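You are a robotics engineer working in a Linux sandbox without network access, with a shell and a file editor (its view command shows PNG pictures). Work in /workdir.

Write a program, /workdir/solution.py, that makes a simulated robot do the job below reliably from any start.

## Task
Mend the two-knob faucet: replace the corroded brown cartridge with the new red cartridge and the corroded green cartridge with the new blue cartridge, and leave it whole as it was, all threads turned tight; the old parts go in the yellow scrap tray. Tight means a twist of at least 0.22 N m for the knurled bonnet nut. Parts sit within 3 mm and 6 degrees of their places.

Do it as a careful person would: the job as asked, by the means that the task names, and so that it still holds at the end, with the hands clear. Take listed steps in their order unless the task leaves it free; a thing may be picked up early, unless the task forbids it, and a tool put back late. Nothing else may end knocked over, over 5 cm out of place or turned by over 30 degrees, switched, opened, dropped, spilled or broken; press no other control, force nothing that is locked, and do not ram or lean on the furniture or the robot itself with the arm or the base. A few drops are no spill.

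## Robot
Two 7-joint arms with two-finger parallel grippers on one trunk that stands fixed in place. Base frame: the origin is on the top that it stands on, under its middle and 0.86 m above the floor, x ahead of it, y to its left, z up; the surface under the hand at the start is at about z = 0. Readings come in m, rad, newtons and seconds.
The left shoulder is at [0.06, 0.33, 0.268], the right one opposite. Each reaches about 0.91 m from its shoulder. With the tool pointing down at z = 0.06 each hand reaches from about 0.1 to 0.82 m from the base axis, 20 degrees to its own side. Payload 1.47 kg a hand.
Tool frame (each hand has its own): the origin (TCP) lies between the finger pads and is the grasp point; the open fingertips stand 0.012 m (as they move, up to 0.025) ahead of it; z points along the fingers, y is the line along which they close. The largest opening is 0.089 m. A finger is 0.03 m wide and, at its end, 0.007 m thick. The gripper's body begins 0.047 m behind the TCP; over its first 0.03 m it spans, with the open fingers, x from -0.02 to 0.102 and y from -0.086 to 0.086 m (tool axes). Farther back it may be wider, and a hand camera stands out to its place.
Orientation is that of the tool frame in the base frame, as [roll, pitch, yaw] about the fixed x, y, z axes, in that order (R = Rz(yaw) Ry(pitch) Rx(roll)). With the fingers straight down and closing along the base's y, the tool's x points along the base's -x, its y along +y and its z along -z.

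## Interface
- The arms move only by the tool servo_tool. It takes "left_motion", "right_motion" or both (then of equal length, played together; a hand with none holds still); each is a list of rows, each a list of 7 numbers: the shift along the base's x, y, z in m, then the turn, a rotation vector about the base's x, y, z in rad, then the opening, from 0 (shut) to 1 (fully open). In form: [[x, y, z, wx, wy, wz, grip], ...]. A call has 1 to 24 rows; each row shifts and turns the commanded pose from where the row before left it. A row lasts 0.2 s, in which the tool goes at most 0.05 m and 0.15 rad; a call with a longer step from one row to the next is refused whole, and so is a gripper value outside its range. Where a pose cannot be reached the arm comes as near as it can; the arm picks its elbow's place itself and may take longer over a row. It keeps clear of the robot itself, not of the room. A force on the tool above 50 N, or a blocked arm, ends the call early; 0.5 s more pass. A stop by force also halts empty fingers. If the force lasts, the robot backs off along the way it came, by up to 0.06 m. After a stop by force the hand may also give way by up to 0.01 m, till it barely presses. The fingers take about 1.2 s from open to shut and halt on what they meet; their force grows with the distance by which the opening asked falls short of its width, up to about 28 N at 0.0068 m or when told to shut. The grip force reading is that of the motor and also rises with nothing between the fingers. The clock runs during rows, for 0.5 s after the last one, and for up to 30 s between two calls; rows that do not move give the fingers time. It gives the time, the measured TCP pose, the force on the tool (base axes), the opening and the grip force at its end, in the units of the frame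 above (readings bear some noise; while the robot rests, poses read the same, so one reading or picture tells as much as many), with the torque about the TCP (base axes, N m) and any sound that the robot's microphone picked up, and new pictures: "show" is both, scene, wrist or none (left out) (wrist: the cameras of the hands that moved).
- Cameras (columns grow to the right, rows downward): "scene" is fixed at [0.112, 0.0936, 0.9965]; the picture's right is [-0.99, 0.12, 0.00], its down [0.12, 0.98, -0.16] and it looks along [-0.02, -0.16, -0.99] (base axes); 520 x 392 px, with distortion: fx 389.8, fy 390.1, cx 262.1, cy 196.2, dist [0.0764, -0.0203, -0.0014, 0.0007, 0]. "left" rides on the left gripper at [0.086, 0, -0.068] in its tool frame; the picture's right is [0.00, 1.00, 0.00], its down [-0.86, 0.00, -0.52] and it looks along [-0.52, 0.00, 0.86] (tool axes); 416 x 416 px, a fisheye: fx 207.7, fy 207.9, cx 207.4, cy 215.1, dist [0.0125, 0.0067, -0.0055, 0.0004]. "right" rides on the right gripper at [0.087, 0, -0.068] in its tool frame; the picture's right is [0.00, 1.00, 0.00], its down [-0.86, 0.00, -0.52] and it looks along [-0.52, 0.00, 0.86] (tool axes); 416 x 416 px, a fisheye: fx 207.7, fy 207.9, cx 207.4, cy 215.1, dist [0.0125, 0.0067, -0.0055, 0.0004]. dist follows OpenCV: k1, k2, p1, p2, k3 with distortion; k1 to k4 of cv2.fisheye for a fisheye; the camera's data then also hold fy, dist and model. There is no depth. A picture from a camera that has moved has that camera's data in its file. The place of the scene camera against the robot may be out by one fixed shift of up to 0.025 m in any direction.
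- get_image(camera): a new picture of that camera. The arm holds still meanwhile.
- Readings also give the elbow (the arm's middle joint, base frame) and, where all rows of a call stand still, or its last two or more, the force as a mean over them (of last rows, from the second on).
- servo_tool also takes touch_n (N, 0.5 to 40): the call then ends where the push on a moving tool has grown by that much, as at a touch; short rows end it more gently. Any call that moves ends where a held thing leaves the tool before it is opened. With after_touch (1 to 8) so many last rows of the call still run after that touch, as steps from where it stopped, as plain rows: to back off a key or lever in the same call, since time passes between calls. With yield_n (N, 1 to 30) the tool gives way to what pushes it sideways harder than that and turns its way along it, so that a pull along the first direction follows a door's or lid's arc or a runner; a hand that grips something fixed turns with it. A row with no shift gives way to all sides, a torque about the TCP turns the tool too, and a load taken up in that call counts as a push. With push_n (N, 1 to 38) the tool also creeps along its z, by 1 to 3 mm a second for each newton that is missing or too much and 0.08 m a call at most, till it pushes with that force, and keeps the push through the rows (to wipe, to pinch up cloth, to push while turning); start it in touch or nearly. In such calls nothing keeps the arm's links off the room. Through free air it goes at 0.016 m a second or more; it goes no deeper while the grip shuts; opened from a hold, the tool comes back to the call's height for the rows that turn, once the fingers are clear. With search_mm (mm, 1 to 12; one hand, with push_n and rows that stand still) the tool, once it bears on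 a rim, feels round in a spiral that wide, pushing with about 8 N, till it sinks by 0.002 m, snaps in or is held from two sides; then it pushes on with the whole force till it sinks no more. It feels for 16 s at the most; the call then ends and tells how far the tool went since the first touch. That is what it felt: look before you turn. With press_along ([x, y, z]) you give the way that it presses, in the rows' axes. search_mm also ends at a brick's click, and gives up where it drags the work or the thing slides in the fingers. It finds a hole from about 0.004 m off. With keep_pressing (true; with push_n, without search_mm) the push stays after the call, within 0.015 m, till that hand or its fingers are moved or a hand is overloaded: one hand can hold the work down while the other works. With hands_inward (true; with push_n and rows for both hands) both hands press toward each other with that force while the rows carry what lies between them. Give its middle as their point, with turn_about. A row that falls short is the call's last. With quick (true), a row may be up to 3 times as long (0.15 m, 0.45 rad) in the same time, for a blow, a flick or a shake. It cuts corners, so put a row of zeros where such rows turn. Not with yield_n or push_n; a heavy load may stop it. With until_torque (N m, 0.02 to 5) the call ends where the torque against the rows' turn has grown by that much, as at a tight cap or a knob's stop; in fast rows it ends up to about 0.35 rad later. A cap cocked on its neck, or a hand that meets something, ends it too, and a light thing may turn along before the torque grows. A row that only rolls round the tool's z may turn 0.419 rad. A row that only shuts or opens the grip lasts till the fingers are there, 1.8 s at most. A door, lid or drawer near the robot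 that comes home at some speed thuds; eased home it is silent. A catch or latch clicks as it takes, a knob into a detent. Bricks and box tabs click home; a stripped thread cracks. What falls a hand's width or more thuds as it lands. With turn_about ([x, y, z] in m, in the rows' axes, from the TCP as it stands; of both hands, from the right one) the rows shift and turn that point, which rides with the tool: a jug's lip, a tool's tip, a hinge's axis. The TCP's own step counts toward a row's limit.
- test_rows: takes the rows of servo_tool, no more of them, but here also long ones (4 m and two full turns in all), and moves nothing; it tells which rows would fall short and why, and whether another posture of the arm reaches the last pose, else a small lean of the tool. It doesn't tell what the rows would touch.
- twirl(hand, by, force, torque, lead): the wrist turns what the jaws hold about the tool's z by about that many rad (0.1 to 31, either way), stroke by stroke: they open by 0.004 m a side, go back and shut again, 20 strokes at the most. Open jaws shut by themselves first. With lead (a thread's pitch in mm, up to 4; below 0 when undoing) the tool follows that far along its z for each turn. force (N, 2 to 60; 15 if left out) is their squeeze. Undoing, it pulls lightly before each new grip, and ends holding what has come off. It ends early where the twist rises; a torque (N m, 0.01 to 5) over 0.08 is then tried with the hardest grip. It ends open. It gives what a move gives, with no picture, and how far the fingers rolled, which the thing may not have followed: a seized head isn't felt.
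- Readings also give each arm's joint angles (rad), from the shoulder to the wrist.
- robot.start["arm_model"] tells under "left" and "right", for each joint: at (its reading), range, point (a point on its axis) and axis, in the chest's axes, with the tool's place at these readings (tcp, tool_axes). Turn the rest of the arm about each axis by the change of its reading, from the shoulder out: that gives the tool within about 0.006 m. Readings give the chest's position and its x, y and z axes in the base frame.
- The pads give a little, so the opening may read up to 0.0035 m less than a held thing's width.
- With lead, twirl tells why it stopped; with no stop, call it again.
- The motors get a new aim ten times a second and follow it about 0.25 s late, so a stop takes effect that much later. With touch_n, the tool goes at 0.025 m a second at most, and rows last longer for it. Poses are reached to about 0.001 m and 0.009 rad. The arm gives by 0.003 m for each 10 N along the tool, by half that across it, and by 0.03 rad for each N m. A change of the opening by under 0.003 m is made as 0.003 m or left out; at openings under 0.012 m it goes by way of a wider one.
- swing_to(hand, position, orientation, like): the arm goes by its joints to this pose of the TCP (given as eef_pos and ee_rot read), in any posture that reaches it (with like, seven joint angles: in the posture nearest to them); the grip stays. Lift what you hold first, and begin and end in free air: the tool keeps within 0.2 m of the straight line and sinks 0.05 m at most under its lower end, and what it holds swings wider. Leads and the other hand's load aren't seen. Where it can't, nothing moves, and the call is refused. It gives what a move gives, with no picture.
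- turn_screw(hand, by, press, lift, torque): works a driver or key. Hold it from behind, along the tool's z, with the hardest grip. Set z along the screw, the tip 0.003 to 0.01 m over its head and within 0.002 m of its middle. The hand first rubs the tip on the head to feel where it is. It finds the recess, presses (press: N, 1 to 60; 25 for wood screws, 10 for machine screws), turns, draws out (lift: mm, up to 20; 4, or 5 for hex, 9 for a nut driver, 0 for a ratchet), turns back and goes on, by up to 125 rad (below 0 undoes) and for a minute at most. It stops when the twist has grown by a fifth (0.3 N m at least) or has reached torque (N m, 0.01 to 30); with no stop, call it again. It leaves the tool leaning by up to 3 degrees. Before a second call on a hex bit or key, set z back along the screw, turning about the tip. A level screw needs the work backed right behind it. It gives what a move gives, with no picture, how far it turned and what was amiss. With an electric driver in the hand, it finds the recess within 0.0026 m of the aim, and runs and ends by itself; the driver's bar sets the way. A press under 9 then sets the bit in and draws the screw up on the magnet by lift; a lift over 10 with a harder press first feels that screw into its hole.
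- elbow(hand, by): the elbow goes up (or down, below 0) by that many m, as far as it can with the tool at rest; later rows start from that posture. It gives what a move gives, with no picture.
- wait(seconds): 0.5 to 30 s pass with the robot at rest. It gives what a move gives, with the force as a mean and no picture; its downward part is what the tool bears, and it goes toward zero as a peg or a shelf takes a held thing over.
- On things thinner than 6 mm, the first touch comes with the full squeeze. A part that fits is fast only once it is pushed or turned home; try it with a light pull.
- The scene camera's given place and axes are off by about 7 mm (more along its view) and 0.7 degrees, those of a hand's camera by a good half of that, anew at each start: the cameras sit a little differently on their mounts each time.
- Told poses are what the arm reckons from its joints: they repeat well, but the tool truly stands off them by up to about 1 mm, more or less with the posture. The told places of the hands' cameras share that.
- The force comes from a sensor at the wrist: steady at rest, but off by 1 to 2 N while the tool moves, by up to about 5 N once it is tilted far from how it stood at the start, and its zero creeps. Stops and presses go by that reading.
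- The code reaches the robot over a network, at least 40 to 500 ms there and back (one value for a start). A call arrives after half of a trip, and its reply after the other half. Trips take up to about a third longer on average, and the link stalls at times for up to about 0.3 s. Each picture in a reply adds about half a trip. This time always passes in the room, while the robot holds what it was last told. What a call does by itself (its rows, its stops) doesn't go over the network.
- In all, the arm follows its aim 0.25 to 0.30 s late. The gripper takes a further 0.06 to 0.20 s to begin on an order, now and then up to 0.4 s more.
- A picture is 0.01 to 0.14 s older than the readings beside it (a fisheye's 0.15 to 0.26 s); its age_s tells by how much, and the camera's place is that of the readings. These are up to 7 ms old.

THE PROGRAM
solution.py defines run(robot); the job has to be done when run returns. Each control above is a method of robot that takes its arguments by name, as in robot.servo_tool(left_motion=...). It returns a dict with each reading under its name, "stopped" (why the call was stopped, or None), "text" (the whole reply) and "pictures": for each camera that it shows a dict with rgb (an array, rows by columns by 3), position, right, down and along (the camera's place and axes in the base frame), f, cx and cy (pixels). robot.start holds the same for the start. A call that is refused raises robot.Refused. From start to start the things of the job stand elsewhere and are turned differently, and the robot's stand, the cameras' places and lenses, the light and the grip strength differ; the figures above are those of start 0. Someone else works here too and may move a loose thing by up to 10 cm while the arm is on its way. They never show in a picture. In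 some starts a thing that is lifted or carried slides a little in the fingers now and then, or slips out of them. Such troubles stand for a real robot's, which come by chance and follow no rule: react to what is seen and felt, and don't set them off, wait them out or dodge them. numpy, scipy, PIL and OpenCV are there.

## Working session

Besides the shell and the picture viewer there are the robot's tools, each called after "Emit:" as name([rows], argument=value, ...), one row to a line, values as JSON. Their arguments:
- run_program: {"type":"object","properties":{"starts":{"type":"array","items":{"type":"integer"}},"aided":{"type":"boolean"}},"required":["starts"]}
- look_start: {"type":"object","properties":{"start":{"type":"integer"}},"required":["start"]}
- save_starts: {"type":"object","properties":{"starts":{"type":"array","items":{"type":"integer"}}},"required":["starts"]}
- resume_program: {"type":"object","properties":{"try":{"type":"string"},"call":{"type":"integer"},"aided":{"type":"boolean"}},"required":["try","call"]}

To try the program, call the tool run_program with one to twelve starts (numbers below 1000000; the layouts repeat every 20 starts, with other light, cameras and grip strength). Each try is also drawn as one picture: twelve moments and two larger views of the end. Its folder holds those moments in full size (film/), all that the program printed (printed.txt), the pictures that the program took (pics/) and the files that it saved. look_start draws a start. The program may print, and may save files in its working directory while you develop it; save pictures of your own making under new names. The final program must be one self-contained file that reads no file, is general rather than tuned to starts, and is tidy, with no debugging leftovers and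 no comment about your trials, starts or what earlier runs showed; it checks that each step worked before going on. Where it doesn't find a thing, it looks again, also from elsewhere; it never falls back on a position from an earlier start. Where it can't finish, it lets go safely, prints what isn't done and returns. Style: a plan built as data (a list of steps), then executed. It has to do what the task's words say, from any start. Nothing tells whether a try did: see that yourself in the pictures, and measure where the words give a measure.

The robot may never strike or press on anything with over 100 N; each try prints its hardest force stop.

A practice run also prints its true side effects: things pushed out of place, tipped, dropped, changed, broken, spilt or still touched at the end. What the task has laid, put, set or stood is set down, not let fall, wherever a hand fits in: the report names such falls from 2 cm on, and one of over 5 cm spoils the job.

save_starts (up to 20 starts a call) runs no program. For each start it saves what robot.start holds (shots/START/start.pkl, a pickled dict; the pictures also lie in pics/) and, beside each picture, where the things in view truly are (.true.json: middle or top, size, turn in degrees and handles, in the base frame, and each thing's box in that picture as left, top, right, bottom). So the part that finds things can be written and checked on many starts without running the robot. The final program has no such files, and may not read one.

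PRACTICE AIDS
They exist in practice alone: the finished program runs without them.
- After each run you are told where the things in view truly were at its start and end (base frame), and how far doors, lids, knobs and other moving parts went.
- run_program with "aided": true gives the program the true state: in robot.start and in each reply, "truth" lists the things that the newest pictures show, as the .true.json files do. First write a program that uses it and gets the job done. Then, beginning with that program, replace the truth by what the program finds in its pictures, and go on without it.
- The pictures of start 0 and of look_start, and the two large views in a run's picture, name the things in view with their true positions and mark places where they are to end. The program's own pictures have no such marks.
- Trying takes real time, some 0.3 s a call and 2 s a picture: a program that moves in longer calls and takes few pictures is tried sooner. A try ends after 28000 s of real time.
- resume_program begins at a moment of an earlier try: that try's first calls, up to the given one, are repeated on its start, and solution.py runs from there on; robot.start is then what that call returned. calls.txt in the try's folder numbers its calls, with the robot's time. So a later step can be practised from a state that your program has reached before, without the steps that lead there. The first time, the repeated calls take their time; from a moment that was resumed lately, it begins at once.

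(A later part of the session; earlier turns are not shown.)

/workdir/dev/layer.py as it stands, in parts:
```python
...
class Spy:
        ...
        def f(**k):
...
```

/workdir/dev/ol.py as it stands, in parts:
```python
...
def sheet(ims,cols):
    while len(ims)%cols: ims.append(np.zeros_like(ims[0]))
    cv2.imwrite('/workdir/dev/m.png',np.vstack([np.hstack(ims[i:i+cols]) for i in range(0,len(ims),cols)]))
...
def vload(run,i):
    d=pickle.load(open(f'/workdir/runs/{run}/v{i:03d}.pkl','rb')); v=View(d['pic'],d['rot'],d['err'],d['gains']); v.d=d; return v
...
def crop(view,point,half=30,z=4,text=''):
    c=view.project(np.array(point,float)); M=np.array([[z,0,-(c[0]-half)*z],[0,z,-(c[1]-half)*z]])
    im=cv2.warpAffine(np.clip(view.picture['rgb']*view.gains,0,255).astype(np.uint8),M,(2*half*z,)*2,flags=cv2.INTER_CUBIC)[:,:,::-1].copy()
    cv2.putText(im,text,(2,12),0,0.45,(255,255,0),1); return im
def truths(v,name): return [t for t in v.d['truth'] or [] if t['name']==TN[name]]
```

```bash
cd /workdir && cat dev/layer.py; cat dev/L; cat dev/ol.py; cat dev/rk.py; W=220 dev/L 035_start63 | head -150
```

```text
# ================================================================ practice layer
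import pickle, time, traceback, functools, os, sys
np.set_printoptions(precision=4, suppress=True, linewidth=250, legacy='1.25')
LOG = open('log.txt', 'a', buffering=1)
def log(*a): print(*a, file=LOG)
DEPTH = [0]; NCALL = [0]; NVIEW = [0]; TRUTH = {}; B = [None]
TN = {'cover': 'chrome spout cover', 'tray': 'yellow scrap tray', 'red knob': 'red faucet knob', 'blue knob': 'blue faucet knob',
      'red nut': 'knurled bonnet nut', 'blue nut': 'knurled bonnet nut', 'red cartridge': 'new red cartridge', 'blue cartridge': 'new blue cartridge',
      'brown cartridge': 'corroded brown cartridge', 'green cartridge': 'corroded green cartridge'}
MID = {'cover': (-0.034, 0, 0.052), 'tray': (0, 0, 0.011), 'knob': (0, 0, 0.016), 'nut': (0, 0, 0.0085), 'cartridge': (0, 0, 0.03)}
def ind(): return '  ' * DEPTH[0]
def true_of(part, near):
    c = [t for t in B[0].readings.get('truth') or [] if t['name'] == TN[part.name]]
    return min(c, key=lambda t: np.linalg.norm(vec(*t['centre']) - near)) if c else None
def err(part, pose):
    if pose is None: return 'no pose'
    m = pose(MID[part.kind.name]); t = true_of(part, m)
    s = '%s tilt %.0f' % (np.round(m, 3), math.degrees(pose.tilt))
    return s + (' ERR %s ttilt %s tyaw %s' % (np.round((m - t['centre']) * 1000, 1), t.get('tilt'), t.get('yaw')) if t else '')
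class Spy:
    def __init__(self, robot): self.r = robot; self.start = robot.start; self.Refused = robot.Refused
    def __getattr__(self, name):
        def f(**k):
            try: reply = getattr(self.r, name)(**k)
            except self.r.Refused as e:
                log(ind(), 'REFUSED', name, e); raise
            NCALL[0] += 1
            if name == 'test_rows':
                if 'fall short' in reply['text']: log(ind(), '  test:', reply['text'][:200].replace('\n', ' '))
            elif name not in ('wait', 'get_image'):
                h = 'left' if 'left_motion' in k or k.get('hand') == 'left' else 'right'
                rows = np.array(k.get(h + '_motion', [[0] * 7]))
                extra = [x for x in reply['text'].split('\n') if not x.startswith(('left_', 'right_', 'chest', 'time', 'stopped', 'taken', 'stops so', 'left joints', 'right joints'))]
                st = (reply['stopped'] or '').replace('the force on the tool changed by as much as was asked', 'TOUCH').split('; the commanded')[0]
                if QUIET[0] is not None:
                    F = reply[h + '_wrist_force']; o = 'left' if h == 'right' else 'right'; G = reply[o + '_wrist_force']
                    QUIET[0].append('%.0f:%.0f/%.0f%s%s' % (reply[h + '_eef_pos'][2] * 1000, F[2], math.hypot(*F[:2]), '(%.0f)' % G[2] if reply[o + '_eef_pos'][2] < 0.16 else '', '!' + st[17:110] + str(extra)[:60] if st or extra else ''))
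                else: log(ind(), '#%d' % NCALL[0], h[0], 't%.0f' % reply['time'], name if name != 'servo_tool' else '', len(rows), {a: b for a, b in k.items() if 'motion' not in a} or '',
                    np.array(reply[h + '_eef_pos']), 'j7 %.2f' % reply[h + '_joint angles'][6], 'F', reply[h + '_wrist_force'], 'Tz', reply[h + '_ft_torque'][2], 'g', reply[h + '_finger_gap'], st[:150], str(extra)[:200] if extra else '')
            return reply
        return f
def trace(cls, name, after=None):
    inner = getattr(cls, name)
    @functools.wraps(inner)
    def outer(self, *a, **k):
        desc = ' '.join(x.name if isinstance(x, Part) else x.side if isinstance(x, Arm) else x if isinstance(x, str) else '' for x in a)
        log(ind() + '>', name, desc, 'cpu%.0f' % time.process_time()); DEPTH[0] += 1
        try: out = inner(self, *a, **k)
        except Trouble as e:
            log(ind(), 'TROUBLE', e); raise
        finally: DEPTH[0] -= 1
        if after: log(ind() + '<', name, after(self, out, *a))
        return out
    setattr(cls, name, outer)
def ferr(b, *_):
    t = [t for t in b.readings.get('truth') or [] if t['name'] == 'faucet body']
    return '%s yaw %.3f' % (b.faucet.pos, rotvec(b.faucet.rot)[2]) + (' ERR %s tyaw %s' % (np.round((b.faucet.pos - t[0]['centre'])[:2] * 1000, 1), t[0]['yaw']) if t else '')
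LAST = [None]
_view = Arm.view
def view(self):
    v = _view(self); NVIEW[0] += 1; LAST[0] = v
    pickle.dump({'pic': v.picture, 'rot': v.tool, 'pos': self.pos, 'side': self.side, 'err': self.camera_error, 'gains': self.camera_gains, 'gap': self.gap,
                 'truth': self.readings.get('truth'), 'faucet': B[0].faucet and tuple(B[0].faucet),
                 'parts': {n: (p.place, p.pose and tuple(p.pose)) for n, p in B[0].parts.items()}}, open('v%03d.pkl' % NVIEW[0], 'wb'))
    log(ind(), 'view', NVIEW[0], ('HELD ' + self.load.name + ' ' + err(self.load, self.pose @ self.load_pose)) if self.load else '')
    return v
Arm.view = view
for n in ('survey', 'stand_up', 'take_off', 'scrap', 'insert', 'screw_on', 'fit_cover', 'fit_knob', 'withdraw', 'draw', 'pull_off', 'take_up', 'pick', 'park', 'set_down', 'take_hold', 'hold_board',
          'lower_around', 'bring', 'feel_in', 'regrip', 'back_off', 'rest'):
    if n != 'rest': trace(Plumber, n)
for n in ('tighten', 'is_fast'): trace(Plumber, n, lambda b, out, *a: out)
trace(Plumber, 'press', lambda b, out, *a: (round(out[0], 4), 'snap' in out[1]))
trace(Plumber, 'sight_faucet', ferr)
trace(Plumber, 'calibrate', lambda b, out, arm, views: '%s cam %s gains %s' % (ferr(b), np.round(arm.camera_error * 1000, 1), np.round(arm.camera_gains, 2)))
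trace(Plumber, 'locate', lambda b, out, part: err(part, part.pose))
trace(Plumber, 'ranked', lambda b, out, part, views: [('%.2f' % b.rating(part, views, p), err(part, p)) for p in out])
trace(Plumber, 'confirm', lambda b, out, arm, part: (out, 'q %.2f' % LAST[0].quality(part.kind.marks, part.pose), err(part, part.pose)))
_travel = Bench.travel
def travel(self, arm, goal, then=()):
    n = NCALL[0]; ok = _travel(self, arm, goal, then)
    if not ok and NCALL[0] > n: log(ind(), 'noway', arm.side, goal.pos, 'wrist', goal((0, 0, -0.25)), 'x', np.round(goal.rot[:, 0], 1))
    return ok
Bench.travel = travel
_feel = Plumber.feel_in
def feel_in(self, arm, pose, within, **k):
    arm.view(); t = [t for t in self.readings.get('truth') or [] if t['name'] == 'faucet body']
    log(ind(), 'FAUCET', ferr(self)); return _feel(self, arm, pose, within, **k)
Plumber.feel_in = feel_in
_slide = Arm.slide
QUIET = [None]
def slide(self, by, most):
    QUIET[0] = []; z = self.pos
    try: return _slide(self, by, most)
    finally:
        q, QUIET[0] = QUIET[0], None
        log(ind(), '#%d' % NCALL[0], self.side[0], 'SLIDE', round(by, 4), most, z, '->', self.pos, 'g', self.gap, ' '.join(q))
Arm.slide = slide
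def save_state(b, index):
    pickle.dump({'index': index, 'calls': NCALL[0], 'faucet': b.faucet and tuple(b.faucet), 'keep_out': b.keep_out, 'model': b.readings['arm_model'],
                 'parts': {n: (p.place, p.pose and tuple(p.pose)) for n, p in b.parts.items()},
                 'without': [(v.picture, v.tool, v.gains, v.origin, v.axes) for v in b.parts['cover'].views_without] if index == 1 else None,
                 'arms': [dict(aim=tuple(a.aim), asked_gap=a.asked_gap, camera_error=a.camera_error, camera_gains=a.camera_gains, resting=a.resting) for a in b.arms]},
                open('state%02d.pkl' % index, 'wb'))
_attempt = attempt
def attempt(plumber, *step):
    B[0] = plumber
    if step in FULL_PLAN: save_state(plumber, FULL_PLAN.index(step))
    log('=====', step, 'calls', NCALL[0], 't', plumber.readings['time'], 'real', time.strftime('%H:%M:%S'))
    return _attempt(plumber, *step)
FULL_PLAN = list(PLAN)
_run = run
def run(robot):
    global PLAN
    spy = Spy(robot)
    if globals().get('RESUME'):
        st = pickle.load(open(RESUME, 'rb')); spy.start = dict(robot.start, arm_model=st['model']); NCALL[0] = st['calls']
        PLAN = PLAN[st['index']:]; init = Plumber.__init__
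        def again(b, r):
            init(b, r); b.faucet, b.keep_out = Pose(*st['faucet']), st['keep_out']
            s1 = pickle.load(open(RESUME[:-6] + '01.pkl', 'rb')); W = []
            for pic, tool, g, o, ax in s1.get('without') or []:
                W.append(View(pic, tool, gains=g)); W[-1].origin, W[-1].axes = o, ax
            for p in b.parts.values():
                if p.place == 'seat': p.views_without = W
            for n, (place, pose) in st['parts'].items(): b.parts[n].place, b.parts[n].pose = place.replace('tray', 'bench') if place else None, pose and Pose(*pose)
            for a, d in zip(b.arms, st['arms']): a.__dict__.update(d); a.aim = Pose(*a.aim)
        Plumber.__init__ = again
    if globals().get('STEPS'): PLAN = STEPS
    if globals().get('UNTIL'): PLAN = [s for s in PLAN if FULL_PLAN.index(s) < UNTIL]
    try: _run(spy)
    except Exception:
        traceback.print_exc(); traceback.print_exc(file=LOG)
    log('END', time.strftime('%H:%M:%S'))
#!/bin/bash
# L run [from-pattern]: compact log
sed -n "/${2:-.}/,\$p" /workdir/runs/$1/log.txt | sed -e 's/ cpu[0-9]*$//; s/\[ /[/g; s/ \]/]/g; s/\([^ ]\)  */\1 /g; s/stopped in row [0-9]* ([a-z]* hand): //; s/ttilt/tt/; s/tyaw/ty/; s/would fall short/FS/; s/the arm would meet the robot.s body/BODY/; s/no clear posture reaches the last pose from here/noposture/' | cut -c1-${W:-200}
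import pickle,time,json,glob,os,sys
for f in sorted(glob.glob('/workdir/src/[1-7]_*.py')): exec(compile(open(f).read(),f,'exec'))
np.set_printoptions(precision=4,suppress=True,linewidth=200,legacy='1.25')
class Fake:
    Refused=RuntimeError
    def __init__(s,n): s.start=pickle.load(open(f'/workdir/shots/{n%20}/start.pkl','rb'))
def load(run,cls=None):
    n=int(run.split('start')[-1]); D=pickle.load(open(f'/workdir/runs/{run}/views.pkl','rb')); T=D['truth']
    b=(cls or Finder)(Fake(n)); V=D['views']
    vs=[View(d['pic'],d['rot']) for d in V]
    p=b.faucet_in(vs[:2]) or b.faucet_in(vs[:2]+vs[-4:]); b.set_faucet(p); out=[]; b.est=[]
    for arm in b.arms[::-1]:
        out+=b.calibrate(arm,[v for v,d in zip(vs,V) if d['tag'] in ('cal','sweep','start') and d['side']==arm.side]); b.est.append(b.faucet)
    return b,out,T
RUNS=['015_start0','015_start4']+[os.path.basename(r) for r in sorted(glob.glob('/workdir/runs/016_*'))]

def overlay(view,marks,pose,half=30,z=5,line=True):
    c=np.round(view.project(pose(marks[0].points.mean(0)))).astype(int); M=np.array([[z,0,-(c[0]-half)*z+0.],[0,z,-(c[1]-half)*z]])
    im=cv2.warpAffine(np.clip(view.picture['rgb']*view.gains,0,255).astype(np.uint8),M,(2*half*z,)*2,flags=cv2.INTER_CUBIC)[:,:,::-1].copy()
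    for m in marks:
        if m.weight>=0 and line: cv2.polylines(im,[cv2.convexHull(np.round(view.project(pose(m.points))*z+M[:,2]).astype(np.int32))],True,(0,255,0),1)
    cv2.putText(im,'%.2f'%view.quality(marks,pose),(2,12),0,0.45,(255,255,0),1)
    return im
def sheet(ims,cols):
    while len(ims)%cols: ims.append(np.zeros_like(ims[0]))
    cv2.imwrite('/workdir/dev/m.png',np.vstack([np.hstack(ims[i:i+cols]) for i in range(0,len(ims),cols)]))
_ALL=None
def quick(run,cls=None):
    global _ALL
    if _ALL is None: _ALL=pickle.load(open('/workdir/dev/all.pkl','rb'))
    D=_ALL[run]; b=(cls or Finder)(Fake(int(run.split('start')[-1]))); b.set_faucet(Pose(*D['faucet']))
    for a,(e,g) in zip(b.arms,D['err']): a.camera_error,a.camera_gains=e,g
    return b,[View(p,t,*D['err'][s]) for (p,t),s in zip(D['views'],D['sides'])],D['T']
def state(run,index,joints=None):
    st=pickle.load(open(f'/workdir/runs/{run}/state{index:02d}.pkl','rb')); f=Fake(int(run.split('start')[-1])); f.start['arm_model']=st['model']
    b=Plumber(f); b.faucet,b.keep_out=Pose(*st['faucet']),st['keep_out']
    for n,(place,pose) in st['parts'].items(): b.parts[n].place,b.parts[n].pose=place,pose and Pose(*pose)
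    for a,d in zip(b.arms,st['arms']):
        a.__dict__.update(d); a.aim=Pose(*a.aim); q=a.chain.posture(a.aim)
        if q is not None: b.readings[a.side+'_joint angles']=q
    return b
def vload(run,i):
    d=pickle.load(open(f'/workdir/runs/{run}/v{i:03d}.pkl','rb')); v=View(d['pic'],d['rot'],d['err'],d['gains']); v.d=d; return v
def without(b,run):
    W=[]
    for pic,tool,g,o,ax in pickle.load(open(f'/workdir/runs/{run}/state01.pkl','rb'))['without']:
        W.append(View(pic,tool,gains=g)); W[-1].origin,W[-1].axes=o,ax
    for p in b.parts.values():
        if 'red c' not in p.name and 'blue c' not in p.name and p.name!='tray': p.views_without=W
TN = {'cover': 'chrome spout cover', 'tray': 'yellow scrap tray', 'red knob': 'red faucet knob', 'blue knob': 'blue faucet knob',
      'red nut': 'knurled bonnet nut', 'blue nut': 'knurled bonnet nut', 'red cartridge': 'new red cartridge', 'blue cartridge': 'new blue cartridge',
      'brown cartridge': 'corroded brown cartridge', 'green cartridge': 'corroded green cartridge'}
import re
def steps(run):
    out=[]
    for l in open(f'/workdir/runs/{run}/log.txt'):
        if l.startswith('====='): out.append((eval(l[6:l.index(' calls')]),[]))
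        m=re.match(r'\s*view (\d+)',l)
        if m: out[-1][1].append(int(m.group(1)))
    return out
def crop(view,point,half=30,z=4,text=''):
    c=view.project(np.array(point,float)); M=np.array([[z,0,-(c[0]-half)*z],[0,z,-(c[1]-half)*z]])
    im=cv2.warpAffine(np.clip(view.picture['rgb']*view.gains,0,255).astype(np.uint8),M,(2*half*z,)*2,flags=cv2.INTER_CUBIC)[:,:,::-1].copy()
    cv2.putText(im,text,(2,12),0,0.45,(255,255,0),1); return im
def truths(v,name): return [t for t in v.d['truth'] or [] if t['name']==TN[name]]
exec(open('/workdir/dev/cases.py').read())
def test(runs,pat,limit=4,sizes=(2,3)):
    for run in runs:
        seen={}
        for name,ids in cases(run,'ranked'):
            if not re.search(pat,name) or len(ids) not in sizes: continue
            vs=[vload(run,i) for i in ids]; b=bench(run,vs[-1]); part=b.parts[name]; t=truth_for(b,name,vs)
            if not t or sum(v.shows(np.array(t['centre'])) for v in vs)<2: continue
            if len(ids)<4 and np.mean([apart(v.d['pos'],t['centre']) for v in vs])>0.13: continue
            k=(name,tuple(np.round(t['centre'],2))); seen[k]=seen.get(k,0)+1
            if seen[k]>limit: continue
            t0=time.process_time()
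            r=sorted([(b.rating(part,vs,p),p) for p in b.poses_for(part,vs)],key=lambda x:-x[0])
            print(run[-2:],name,ids[0],'true tilt',t['tilt'],'|',' | '.join('%.2f %s'%(q,show(part,p,t)) for q,p in r[:3]),'%.0fs'%(time.process_time()-t0))
R31=[os.path.basename(r) for r in sorted(glob.glob('/workdir/runs/031_*'))]
R34=[os.path.basename(r) for r in sorted(glob.glob('/workdir/runs/034_*'))]
def check(runs,pat,limit=2,sizes=(2,3)):
    import io,contextlib
    s=io.StringIO()
    with contextlib.redirect_stdout(s): test(runs,pat,limit,sizes)
    n=0
    for l in s.getvalue().splitlines():
        n+=1; m=re.search(r'true tilt (\d+) \| (-?[\d.]+) tilt (\d+) err \[(.*?)\]',l)
        if not m or abs(int(m.group(1))-int(m.group(3)))>12 or float(m.group(2))<0.3 or max(abs(int(x)) for x in m.group(4).split())>3: print(l[:130])
    print(n,'cases')
===== ('flip', 'red knob') calls 310 t 457.3 real 04:07:43
> pick red knob
  > take_up red knob 
     #312 l t462 15 [0.2421 0.012 0.0905] j7 -0.26 F [0.1, -0.3, -0.1] Tz 0.01 g 0.0564 
    > lower_around left red knob 
       #313 l t463 1 [0.242 0.0119 0.0907] j7 -0.26 F [0.1, -0.3, -0.1] Tz 0.01 g 0.0564 
       #314 l t465 1 {'touch_n': 5} [0.242 0.0119 0.0454] j7 -0.23 F [0.0, 0.0, -0.1] Tz 0.0 g 0.0564 
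     #315 l t467 1 [0.2419 0.0118 0.0456] j7 -0.23 F [0.2, -0.1, 0.0] Tz 0.0 g 0.0409 
     #316 l t468 3 [0.2416 0.0123 0.0659] j7 -0.24 F [0.0, -0.2, -0.7] Tz 0.0 g 0.0409 
> park red knob
   #318 l t474 24 [0.2415 0.0443 0.0659] j7 2.64 F [0.0, 0.2, -0.4] Tz -0.01 g 0.0409 
   #319 l t476 2 [0.2419 0.0462 0.0652] j7 2.76 F [0.0, 0.0, -0.6] Tz -0.01 g 0.0409 
  > set_down left 
     #320 l t478 3 {'touch_n': 2.5} [0.2421 0.0448 0.0402] j7 2.77 F [0.1, -0.5, 0.4] Tz -0.01 g 0.0409 TOUCH 
     #321 l t479 1 [0.2421 0.0451 0.0402] j7 2.77 F [0.0, 0.0, 0.1] Tz -0.01 g 0.056 
     #322 l t480 3 [0.2426 0.0463 0.0857] j7 2.76 F [0.0, 0.1, -0.1] Tz -0.01 g 0.056 
> pick red knob
  > take_up red knob 
     #324 l t486 24 [0.2556 0.479 0.2678] j7 -0.50 F [-0.1, -0.4, -0.5] Tz 0.01 g 0.056 
     #325 l t488 6 [0.2586 0.5723 0.3008] j7 -1.32 F [0.1, -0.2, -0.6] Tz 0.02 g 0.056 
     #326 r t490 elbow 1 {'hand': 'right', 'by': 0.11873767965892285} [0.2593 -0.5692 0.3002] j7 -2.48 F [-0.4, -0.4, -0.1] Tz -0.01 g 0.022 
     #328 r t495 19 [0.2401 0.0772 0.0894] j7 -0.85 F [-0.3, -0.2, -0.3] Tz 0.02 g 0.056 
    > lower_around right red knob 
       #329 r t496 1 [0.2402 0.0769 0.0899] j7 -0.85 F [-0.5, 0.1, -0.6] Tz 0.03 g 0.056 
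       #330 r t497 1 [0.2419 0.0752 0.089] j7 -0.85 F [0.3, -0.1, -0.3] Tz -0.02 g 0.056 
       #331 r t498 1 [0.2419 0.0755 0.088] j7 -0.85 F [-0.1, -0.5, 0.0] Tz 0.0 g 0.056 
       #332 r t501 2 {'touch_n': 5} [0.242 0.0751 0.043] j7 -0.85 F [-1.1, -0.6, -0.3] Tz 0.07 g 0.056 
       #333 r t502 1 [0.2418 0.0752 0.0433] j7 -0.85 F [-0.8, -0.5, -0.2] Tz 0.05 g 0.056 
     #334 r t504 1 [0.2418 0.0755 0.0433] j7 -0.85 F [-0.3, -0.3, -0.4] Tz 0.01 g 0.0409 
     #335 r t505 3 [0.2422 0.0759 0.0637] j7 -0.84 F [-0.2, 0.0, -1.4] Tz 0.0 g 0.0409 
> park red knob
   #336 r t507 elbow 1 {'hand': 'right', 'by': 0.07973193564125053} [0.2425 0.0761 0.0644] j7 -0.41 F [-0.1, -0.4, -0.9] Tz -0.01 g 0.0409 
   #338 r t511 14 [0.233 0.2701 0.0661] j7 -2.60 F [-0.6, -2.5, -0.8] Tz -0.1 g 0.0409 
  > set_down right 
     #339 r t513 3 {'touch_n': 2.5} [0.2329 0.27 0.0397] j7 -2.54 F [-0.6, -2.4, 0.7] Tz -0.05 g 0.0409 TOUCH 
     #340 r t514 1 [0.2329 0.27 0.0396] j7 -2.54 F [-0.2, -2.0, -0.2] Tz -0.06 g 0.056 
     #341 r t516 3 [0.2329 0.2694 0.084] j7 -2.51 F [-0.2, -2.3, -0.3] Tz -0.04 g 0.056 
> locate red knob
   #343 r t522 24 [0.2583 -0.5703 0.3006] j7 -1.83 F [0.1, -0.6, -0.1] Tz -0.02 g 0.056 
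   #344 l t524 elbow 1 {'hand': 'left', 'by': 0.28163553183207113} [0.2587 0.5721 0.3005] j7 -2.46 F [0.0, -0.2, -0.6] Tz 0.02 g 0.056 
   #346 l t530 24 [0.3072 0.3052 0.2386] j7 0.64 F [-0.2, -0.2, -0.7] Tz 0.03 g 0.056 
   #347 l t531 3 [0.311 0.2825 0.2308] j7 0.99 F [-0.1, -0.1, -0.6] Tz 0.02 g 0.056 
   view 1 
   #350 l t534 elbow 1 {'hand': 'left', 'by': 0.10210654989484153} [0.311 0.2826 0.2308] j7 1.59 F [0.0, -0.3, -0.5] Tz 0.02 g 0.056 
   #352 l t540 24 [0.258 0.2826 0.1926] j7 -0.90 F [-0.3, 0.2, -0.6] Tz 0.02 g 0.056 
   #353 l t544 13 [0.231 0.2826 0.1716] j7 -2.48 F [-0.1, -0.1, -0.4] Tz 0.02 g 0.056 
   view 2 
   #357 l t549 14 [0.3111 0.2829 0.232] j7 -1.26 F [-0.2, -0.2, -0.5] Tz 0.02 g 0.056 
   view 3 
  > ranked red knob 
  < ranked []
   #361 l t563 24 [0.4004 0.4086 0.2641] j7 1.24 F [0.1, 0.0, -0.2] Tz 0.01 g 0.056 
   #362 l t565 7 [0.4244 0.4421 0.272] j7 1.97 F [-0.1, 0.1, -0.1] Tz 0.01 g 0.056 
   view 4 
   #366 l t569 8 [0.274 0.4418 0.2722] j7 2.44 F [0.1, 0.0, -0.3] Tz 0.02 g 0.056 
   view 5 
   #370 l t577 24 [0.2745 0.3382 0.2719] j7 0.19 F [-0.1, 0.0, -0.7] Tz 0.02 g 0.056 
   #371 l t582 24 [0.2739 0.2307 0.272] j7 -2.12 F [-0.1, 0.2, -0.3] Tz 0.02 g 0.056 
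   #372 l t583 1 [0.274 0.2305 0.272] j7 -2.12 F [-0.1, 0.2, -0.3] Tz 0.02 g 0.056 
   view 6 
   #376 l t587 8 [0.4244 0.2303 0.2718] j7 -1.71 F [-0.4, -0.3, -0.4] Tz 0.01 g 0.056 
   view 7 
   #380 l t591 8 [0.4238 0.01 0.2716] j7 -2.47 F [0.0, -0.2, -0.5] Tz 0.02 g 0.056 
   view 8 
   #384 l t595 6 [0.2736 0.0102 0.2719] j7 -1.90 F [0.3, -0.2, -0.6] Tz 0.01 g 0.056 
   view 9 
   #388 l t601 17 [0.2587 0.5702 0.3021] j7 -1.62 F [0.2, -0.3, -0.3] Tz 0.02 g 0.056 
   #389 r t602 elbow 1 {'hand': 'right', 'by': 0.11507548808776985} [0.2586 -0.5704 0.3009] j7 -2.12 F [-0.5, -1.0, -0.4] Tz -0.01 g 0.056 ['right hand out of reach, approached as far as the arm can: row 1']
   #391 r t606 13 [0.2741 -0.2 0.2706] j7 -2.26 F [0.0, -0.7, -0.1] Tz -0.01 g 0.056 
   view 10 
   #395 r t610 8 [0.4248 -0.2007 0.2701] j7 -1.84 F [-0.3, -1.0, 0.2] Tz -0.01 g 0.056 
   view 11 
  > ranked red knob 
  < ranked []
   #399 r t625 13 [0.2574 -0.5704 0.3002] j7 -1.90 F [0.0, -0.7, -0.3] Tz -0.01 g 0.056 
   #400 l t627 elbow 1 {'hand': 'left', 'by': 0.18257228839950568} [0.2595 0.5695 0.3016] j7 -2.46 F [0.0, -0.2, -0.5] Tz 0.02 g 0.056 
   #402 l t630 8 [0.4254 0.4388 0.2721] j7 -1.85 F [0.1, 0.0, -0.4] Tz 0.02 g 0.056 
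   view 12 
   #406 l t633 6 [0.2744 0.4393 0.2716] j7 -1.99 F [0.1, -0.2, -0.3] Tz 0.02 g 0.056 
   view 13 
   #410 l t637 8 [0.275 0.2292 0.2718] j7 -1.54 F [0.3, -0.3, -0.5] Tz 0.01 g 0.056 
   view 14 
   #414 l t641 6 [0.4254 0.2297 0.2724] j7 -1.49 F [0.1, -0.1, -0.4] Tz 0.02 g 0.056 
   view 15 
   #418 l t648 24 [0.4249 0.0092 0.2718] j7 1.72 F [-0.1, -0.4, -0.3] Tz 0.02 g 0.056 
   #419 l t649 1 [0.4247 0.0092 0.2719] j7 1.71 F [-0.1, -0.3, -0.6] Tz 0.02 g 0.056 
   view 16 
   #422 l t652 elbow 1 {'hand': 'left', 'by': 0.07435150205016405} [0.4247 0.0083 0.2718] j7 2.10 F [-0.1, 0.1, -0.5] Tz 0.02 g 0.056 
   #424 l t654 6 [0.2744 0.0084 0.2725] j7 2.07 F [-0.1, -0.3, -0.3] Tz 0.02 g 0.056 
   view 17 
   #428 l t661 24 [0.2614 0.5238 0.3001] j7 -1.46 F [0.1, -0.1, -0.4] Tz 0.02 g 0.056 
   #429 l t663 3 [0.2599 0.5689 0.3017] j7 -1.77 F [-0.2, -0.1, -0.4] Tz 0.02 g 0.056 
   #430 r t664 elbow 1 {'hand': 'right', 'by': 0.09407059473811258} [0.2578 -0.5701 0.3 ] j7 -2.11 F [-0.1, -0.6, 0.3] Tz -0.01 g 0.056 ['right hand out of reach, approached as far as the arm can: row 1']
   #432 r t667 12 [0.2739 -0.2005 0.2701] j7 -0.67 F [-0.4, -0.9, -0.4] Tz -0.01 g 0.056 
   view 18 
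   #436 r t671 6 [0.4246 -0.2004 0.2702] j7 -0.95 F [-0.1, -0.6, -0.5] Tz -0.02 g 0.056 
   view 19 
  > ranked red knob 
  < ranked []
   TROUBLE the red knob is not found
> back_off 
===== ('regain', 'red knob') calls 438 t 672.1 real 04:12:07
> stand_up red knob
  > park red knob
    > locate red knob
       #440 r t681 13 [0.2575 -0.57 0.2997] j7 -1.74 F [-0.5, -0.7, 0.0] Tz -0.02 g 0.0887 
       #441 l t683 elbow 1 {'hand': 'left', 'by': 0.1273280063546296} [0.2603 0.568 0.302] j7 -2.41 F [-0.1, 0.2, -0.3] Tz 0.02 g 0.056 
       #443 l t689 24 [0.3081 0.3016 0.2393] j7 0.68 F [0.0, -0.3, -0.5] Tz 0.02 g 0.0887 
       #444 l t691 3 [0.3123 0.2787 0.2322] j7 0.98 F [-0.1, -0.2, -0.1] Tz 0.02 g 0.0887 
       view 20 
       #447 l t694 elbow 1 {'hand': 'left', 'by': 0.1072711396168387} [0.312 0.2784 0.2318] j7 1.58 F [-0.3, 0.0, -0.3] Tz 0.02 g 0.0887 
       #449 l t700 24 [0.2596 0.2789 0.1937] j7 -0.92 F [-0.1, 0.2, -0.2] Tz 0.03 g 0.0887 
       #450 l t703 13 [0.2322 0.279 0.1723] j7 -2.31 F [-0.1, -0.2, -0.5] Tz 0.02 g 0.0887 
       view 21 
       #454 l t709 14 [0.3122 0.2783 0.2326] j7 -1.16 F [-0.4, -0.1, -0.5] Tz 0.02 g 0.0887 
       view 22 
      > ranked red knob 
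      < ranked []
       #458 l t720 24 [0.4023 0.4051 0.2655] j7 1.29 F [0.1, 0.2, -0.3] Tz 0.02 g 0.0887 
       #459 l t723 7 [0.4256 0.4381 0.2732] j7 2.02 F [-0.1, -0.1, -0.2] Tz 0.02 g 0.0887 
       view 23 
       #463 l t727 8 [0.2753 0.4378 0.273] j7 2.55 F [-0.1, 0.0, -0.4] Tz 0.02 g 0.0887 
       view 24 
       #467 l t734 24 [0.2755 0.3351 0.2737] j7 0.31 F [-0.1, 0.1, -0.3] Tz 0.02 g 0.0887 
       #468 l t740 24 [0.2753 0.2266 0.273] j7 -1.99 F [-0.1, 0.0, -0.3] Tz 0.03 g 0.0887 
       #469 l t740 1 [0.2753 0.2266 0.2729] j7 -1.98 F [0.0, 0.0, -0.2] Tz 0.03 g 0.0887 
       view 25 
       #472 l t744 elbow 1 {'hand': 'left', 'by': 0.07895572186757538} [0.2754 0.2265 0.2727] j7 -2.54 F [-0.1, -0.1, -0.1] Tz 0.03 g 0.0887 
       #474 l t746 8 [0.4257 0.2268 0.2728] j7 -2.01 F [-0.2, 0.1, -0.4] Tz 0.02 g 0.0887 
       view 26 
       #478 l t750 8 [0.4247 0.0058 0.2727] j7 -2.42 F [0.2, -0.1, -0.3] Tz 0.03 g 0.0887 
       view 27 
       #482 l t754 6 [0.2749 0.0062 0.2731] j7 -2.19 F [0.0, -0.1, -0.3] Tz 0.03 g 0.0887 
       view 28 
       #486 l t760 17 [0.2595 0.5668 0.3027] j7 -2.08 F [0.2, 0.2, -0.1] Tz 0.03 g 0.0887 
       #487 r t761 elbow 1 {'hand': 'right', 'by': 0.1448787828539035} [0.2579 -0.57 0.3 ] j7 -2.13 F [-0.2, -0.9, 0.1] Tz -0.01 g 0.0887 ['right hand out of reach, approached as far as the arm can: row 1']
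       #489 r t765 13 [0.2734 -0.2 0.2702] j7 -2.26 F [-0.3, -0.8, 0.5] Tz -0.01 g 0.0887 
       view 29 
       #493 r t769 8 [0.4239 -0.2004 0.2703] j7 -1.84 F [-0.6, -0.9, -0.2] Tz -0.01 g 0.0887 
       view 30 
      > ranked red knob 
      < ranked [('0.38', '[0.233 0.279 0.028] tilt 180 ERR [-0.2 -1.5 -0.] tt 180 ty 179.0')]
       #497 r t783 13 [0.257 -0.5702 0.2997] j7 -1.91 F [-0.6, -0.6, -0.3] Tz -0.01 g 0.0887 
       #499 l t788 24 [0.3086 0.2993 0.2409] j7 1.02 F [-0.3, -0.1, -0.4] Tz 0.04 g 0.0887 
       #500 l t790 3 [0.3129 0.2758 0.2331] j7 1.28 F [0.0, 0.2, -0.6] Tz 0.04 g 0.0887 
       view 31 
       #504 l t797 24 [0.2596 0.2762 0.1948] j7 -1.22 F [0.0, -0.1, -0.4] Tz 0.03 g 0.0887 
       #505 l t800 13 [0.2325 0.2761 0.1738] j7 -2.47 F [0.6, -0.1, -0.3] Tz 0.03 g 0.0887 
       view 32 
       #509 l t806 14 [0.313 0.2756 0.2338] j7 -1.24 F [-0.3, 0.1, -0.4] Tz 0.03 g 0.0887 
```

View /workdir/runs/035_start63/film.png

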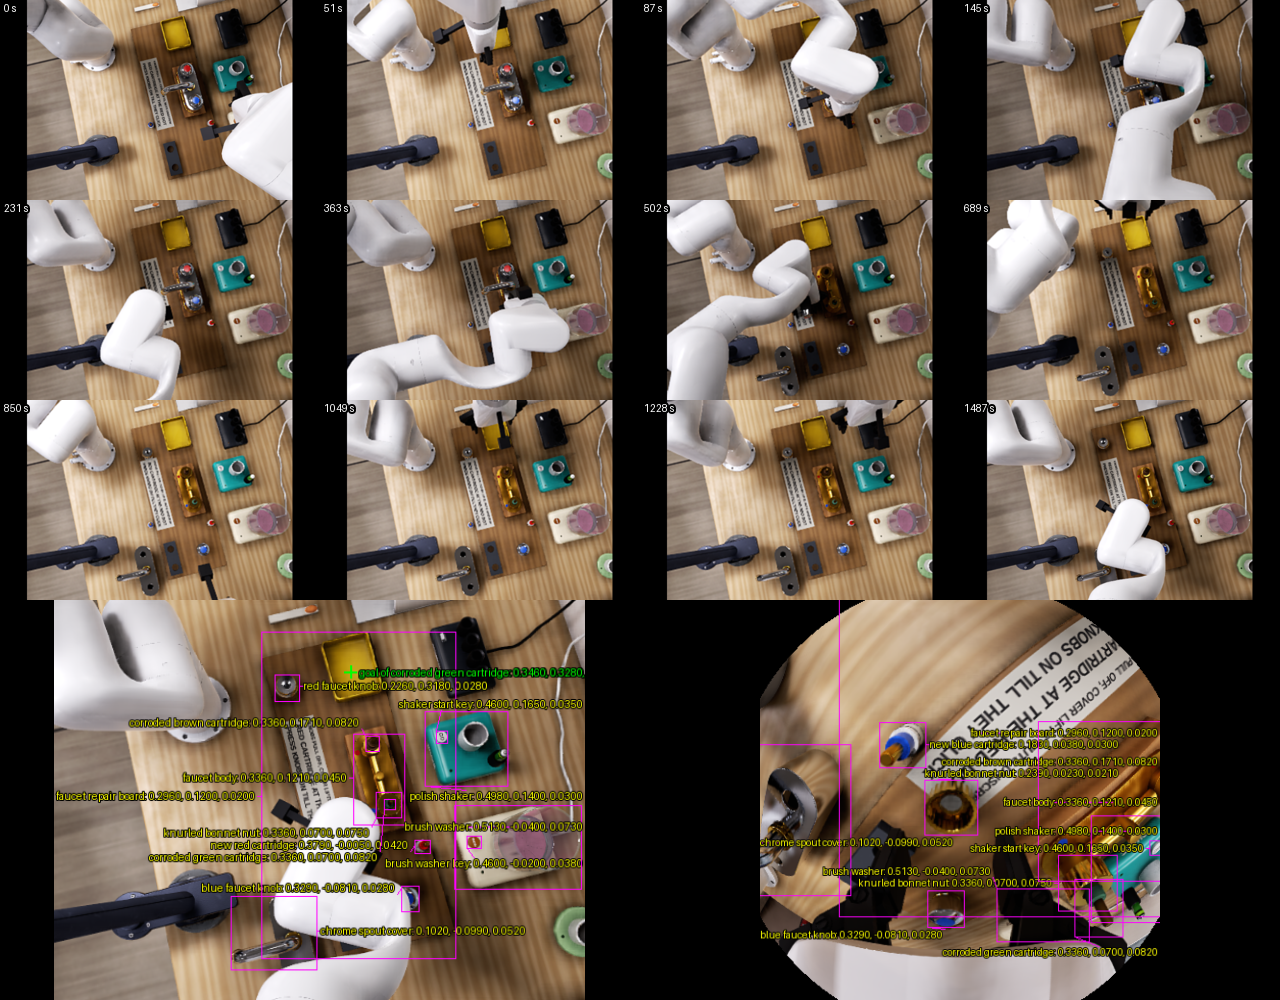

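```bash
cd /workdir && cat dev/cases.py; grep -n "ranked \[\|view \|=====" runs/035_start63/log.txt | grep -v "^[0-9]*: *view" | cut -c1-200; cat > /tmp/a.py <<'E'
exec(open('/workdir/dev/rk.py').read())
run='035_start63'; ims=[]
for i in (1,2,3,20,21,22,31,32,33):
    v=vload(run,i); t=truths(v,'red knob')
    ims.append(crop(v,t[0]['centre'] if t else (0.233,0.279,0.028),half=35,z=4,text=str(i)))
n=max(int(f[-7:-4]) for f in glob.glob(f'runs/{run}/v*.pkl'))
for i in range(n-5,n+1):
    v=vload(run,i); t=[t for t in truths(v,'red nut') if t['centre'][2]<0.05]
    if t: ims.append(crop(v,t[0]['centre'],half=35,z=4,text=str(i)))
sheet(ims,5)
E
python3 /tmp/a.py
```

```text
exec(open('/workdir/dev/ol.py').read())
MID = {'cover': (-0.034, 0, 0.052), 'tray': (0, 0, 0.011), 'knob': (0, 0, 0.016), 'nut': (0, 0, 0.0085), 'cartridge': (0, 0, 0.03)}
def cases(run,kind):
    out=[]; vs=[]; pend=None
    for l in open(f'/workdir/runs/{run}/log.txt'):
        m=re.match(r'\s*view (\d+)',l)
        if m:
            vs.append(int(m.group(1)))
            if pend: out.append((pend,[vs[-1]])); pend=None
        elif '> locate' in l or '< ranked' in l or '< confirm' in l: vs=[]
        elif '> ranked' in l and kind=='ranked' and 2<=len(vs)<=8: out.append((re.search(r'ranked (.*?) +cpu',l).group(1),list(vs)))
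        elif '> confirm' in l and kind=='confirm': pend=re.search(r'confirm \w+ (.*?) +cpu',l).group(1)
    return out
_B={}
def bench(run,v):
    if run not in _B:
        b=Plumber(Fake(int(run.split('start')[-1])))
        try: without(b,run)
        except Exception: pass
        _B[run]=b
    b=_B[run]; b.faucet=Pose(*v.d['faucet'])
    for n,(place,pose) in v.d['parts'].items(): b.parts[n].place,b.parts[n].pose=place,pose and Pose(*pose)
    return b
def truth_for(b,name,vs):
    ts=[t for v in vs for t in truths(v,name)]
    if 'nut' in name:
        o=b.parts['blue nut' if name=='red nut' else 'red nut']
        ts=[t for t in ts if o.pose is None or apart(t['centre'],o.pose.pos)>0.015]
    return ts[-1] if ts else None
def show(part,pose,t):
    m=pose(MID[part.kind.name])
    return 'tilt %.0f err %s'%(math.degrees(pose.tilt), np.round((m-t['centre'])*1000).astype(int) if t else '?')
1:===== ('flip', 'red knob') calls 310 t 457.3 real 04:07:43
51:  < ranked []
74:  < ranked []
99:  < ranked []
102:===== ('regain', 'red knob') calls 438 t 672.1 real 04:12:07
118:      < ranked []
142:      < ranked [('0.38', '[0.233 0.279 0.028] tilt 180 ERR [-0.2 -1.5 -0. ] ttilt 180 tyaw 179.0')]
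153:      < ranked []
175:      < ranked [('0.32', '[0.231 0.283 0.028] tilt 180 ERR [-2.4  1.7 -0. ] ttilt 180 tyaw 179.0')]
188:      < ranked []
205:      < ranked [('0.43', '[0.227 0.077 0.037] tilt 68 ERR [  -6.1 -204.     8.9] ttilt 180 tyaw 179.0')]
216:      < ranked []
240:      < ranked [('0.37', '[0.233 0.28  0.028] tilt 180 ERR [ 0.1 -1.1  0. ] ttilt 180 tyaw 179.0')]
251:      < ranked []
273:      < ranked []
293:      < ranked []
317:      < ranked []
340:      < ranked []
345:===== ('withdraw',) calls 783 t 1255.7 real 04:23:15
348:===== ('take_off', 'red nut') calls 785 t 1265.2 real 04:23:23
414:===== ('flip', 'red nut') calls 844 t 1360.2 real 04:26:01
468:  < ranked [('0.27', '[0.233 0.28  0.021] tilt 0 ERR [-0.9  0.4 -0.5] ttilt 180 tyaw 126.0')]
470:===== ('regain', 'red nut') calls 897 t 1454.2 real 04:27:56
```

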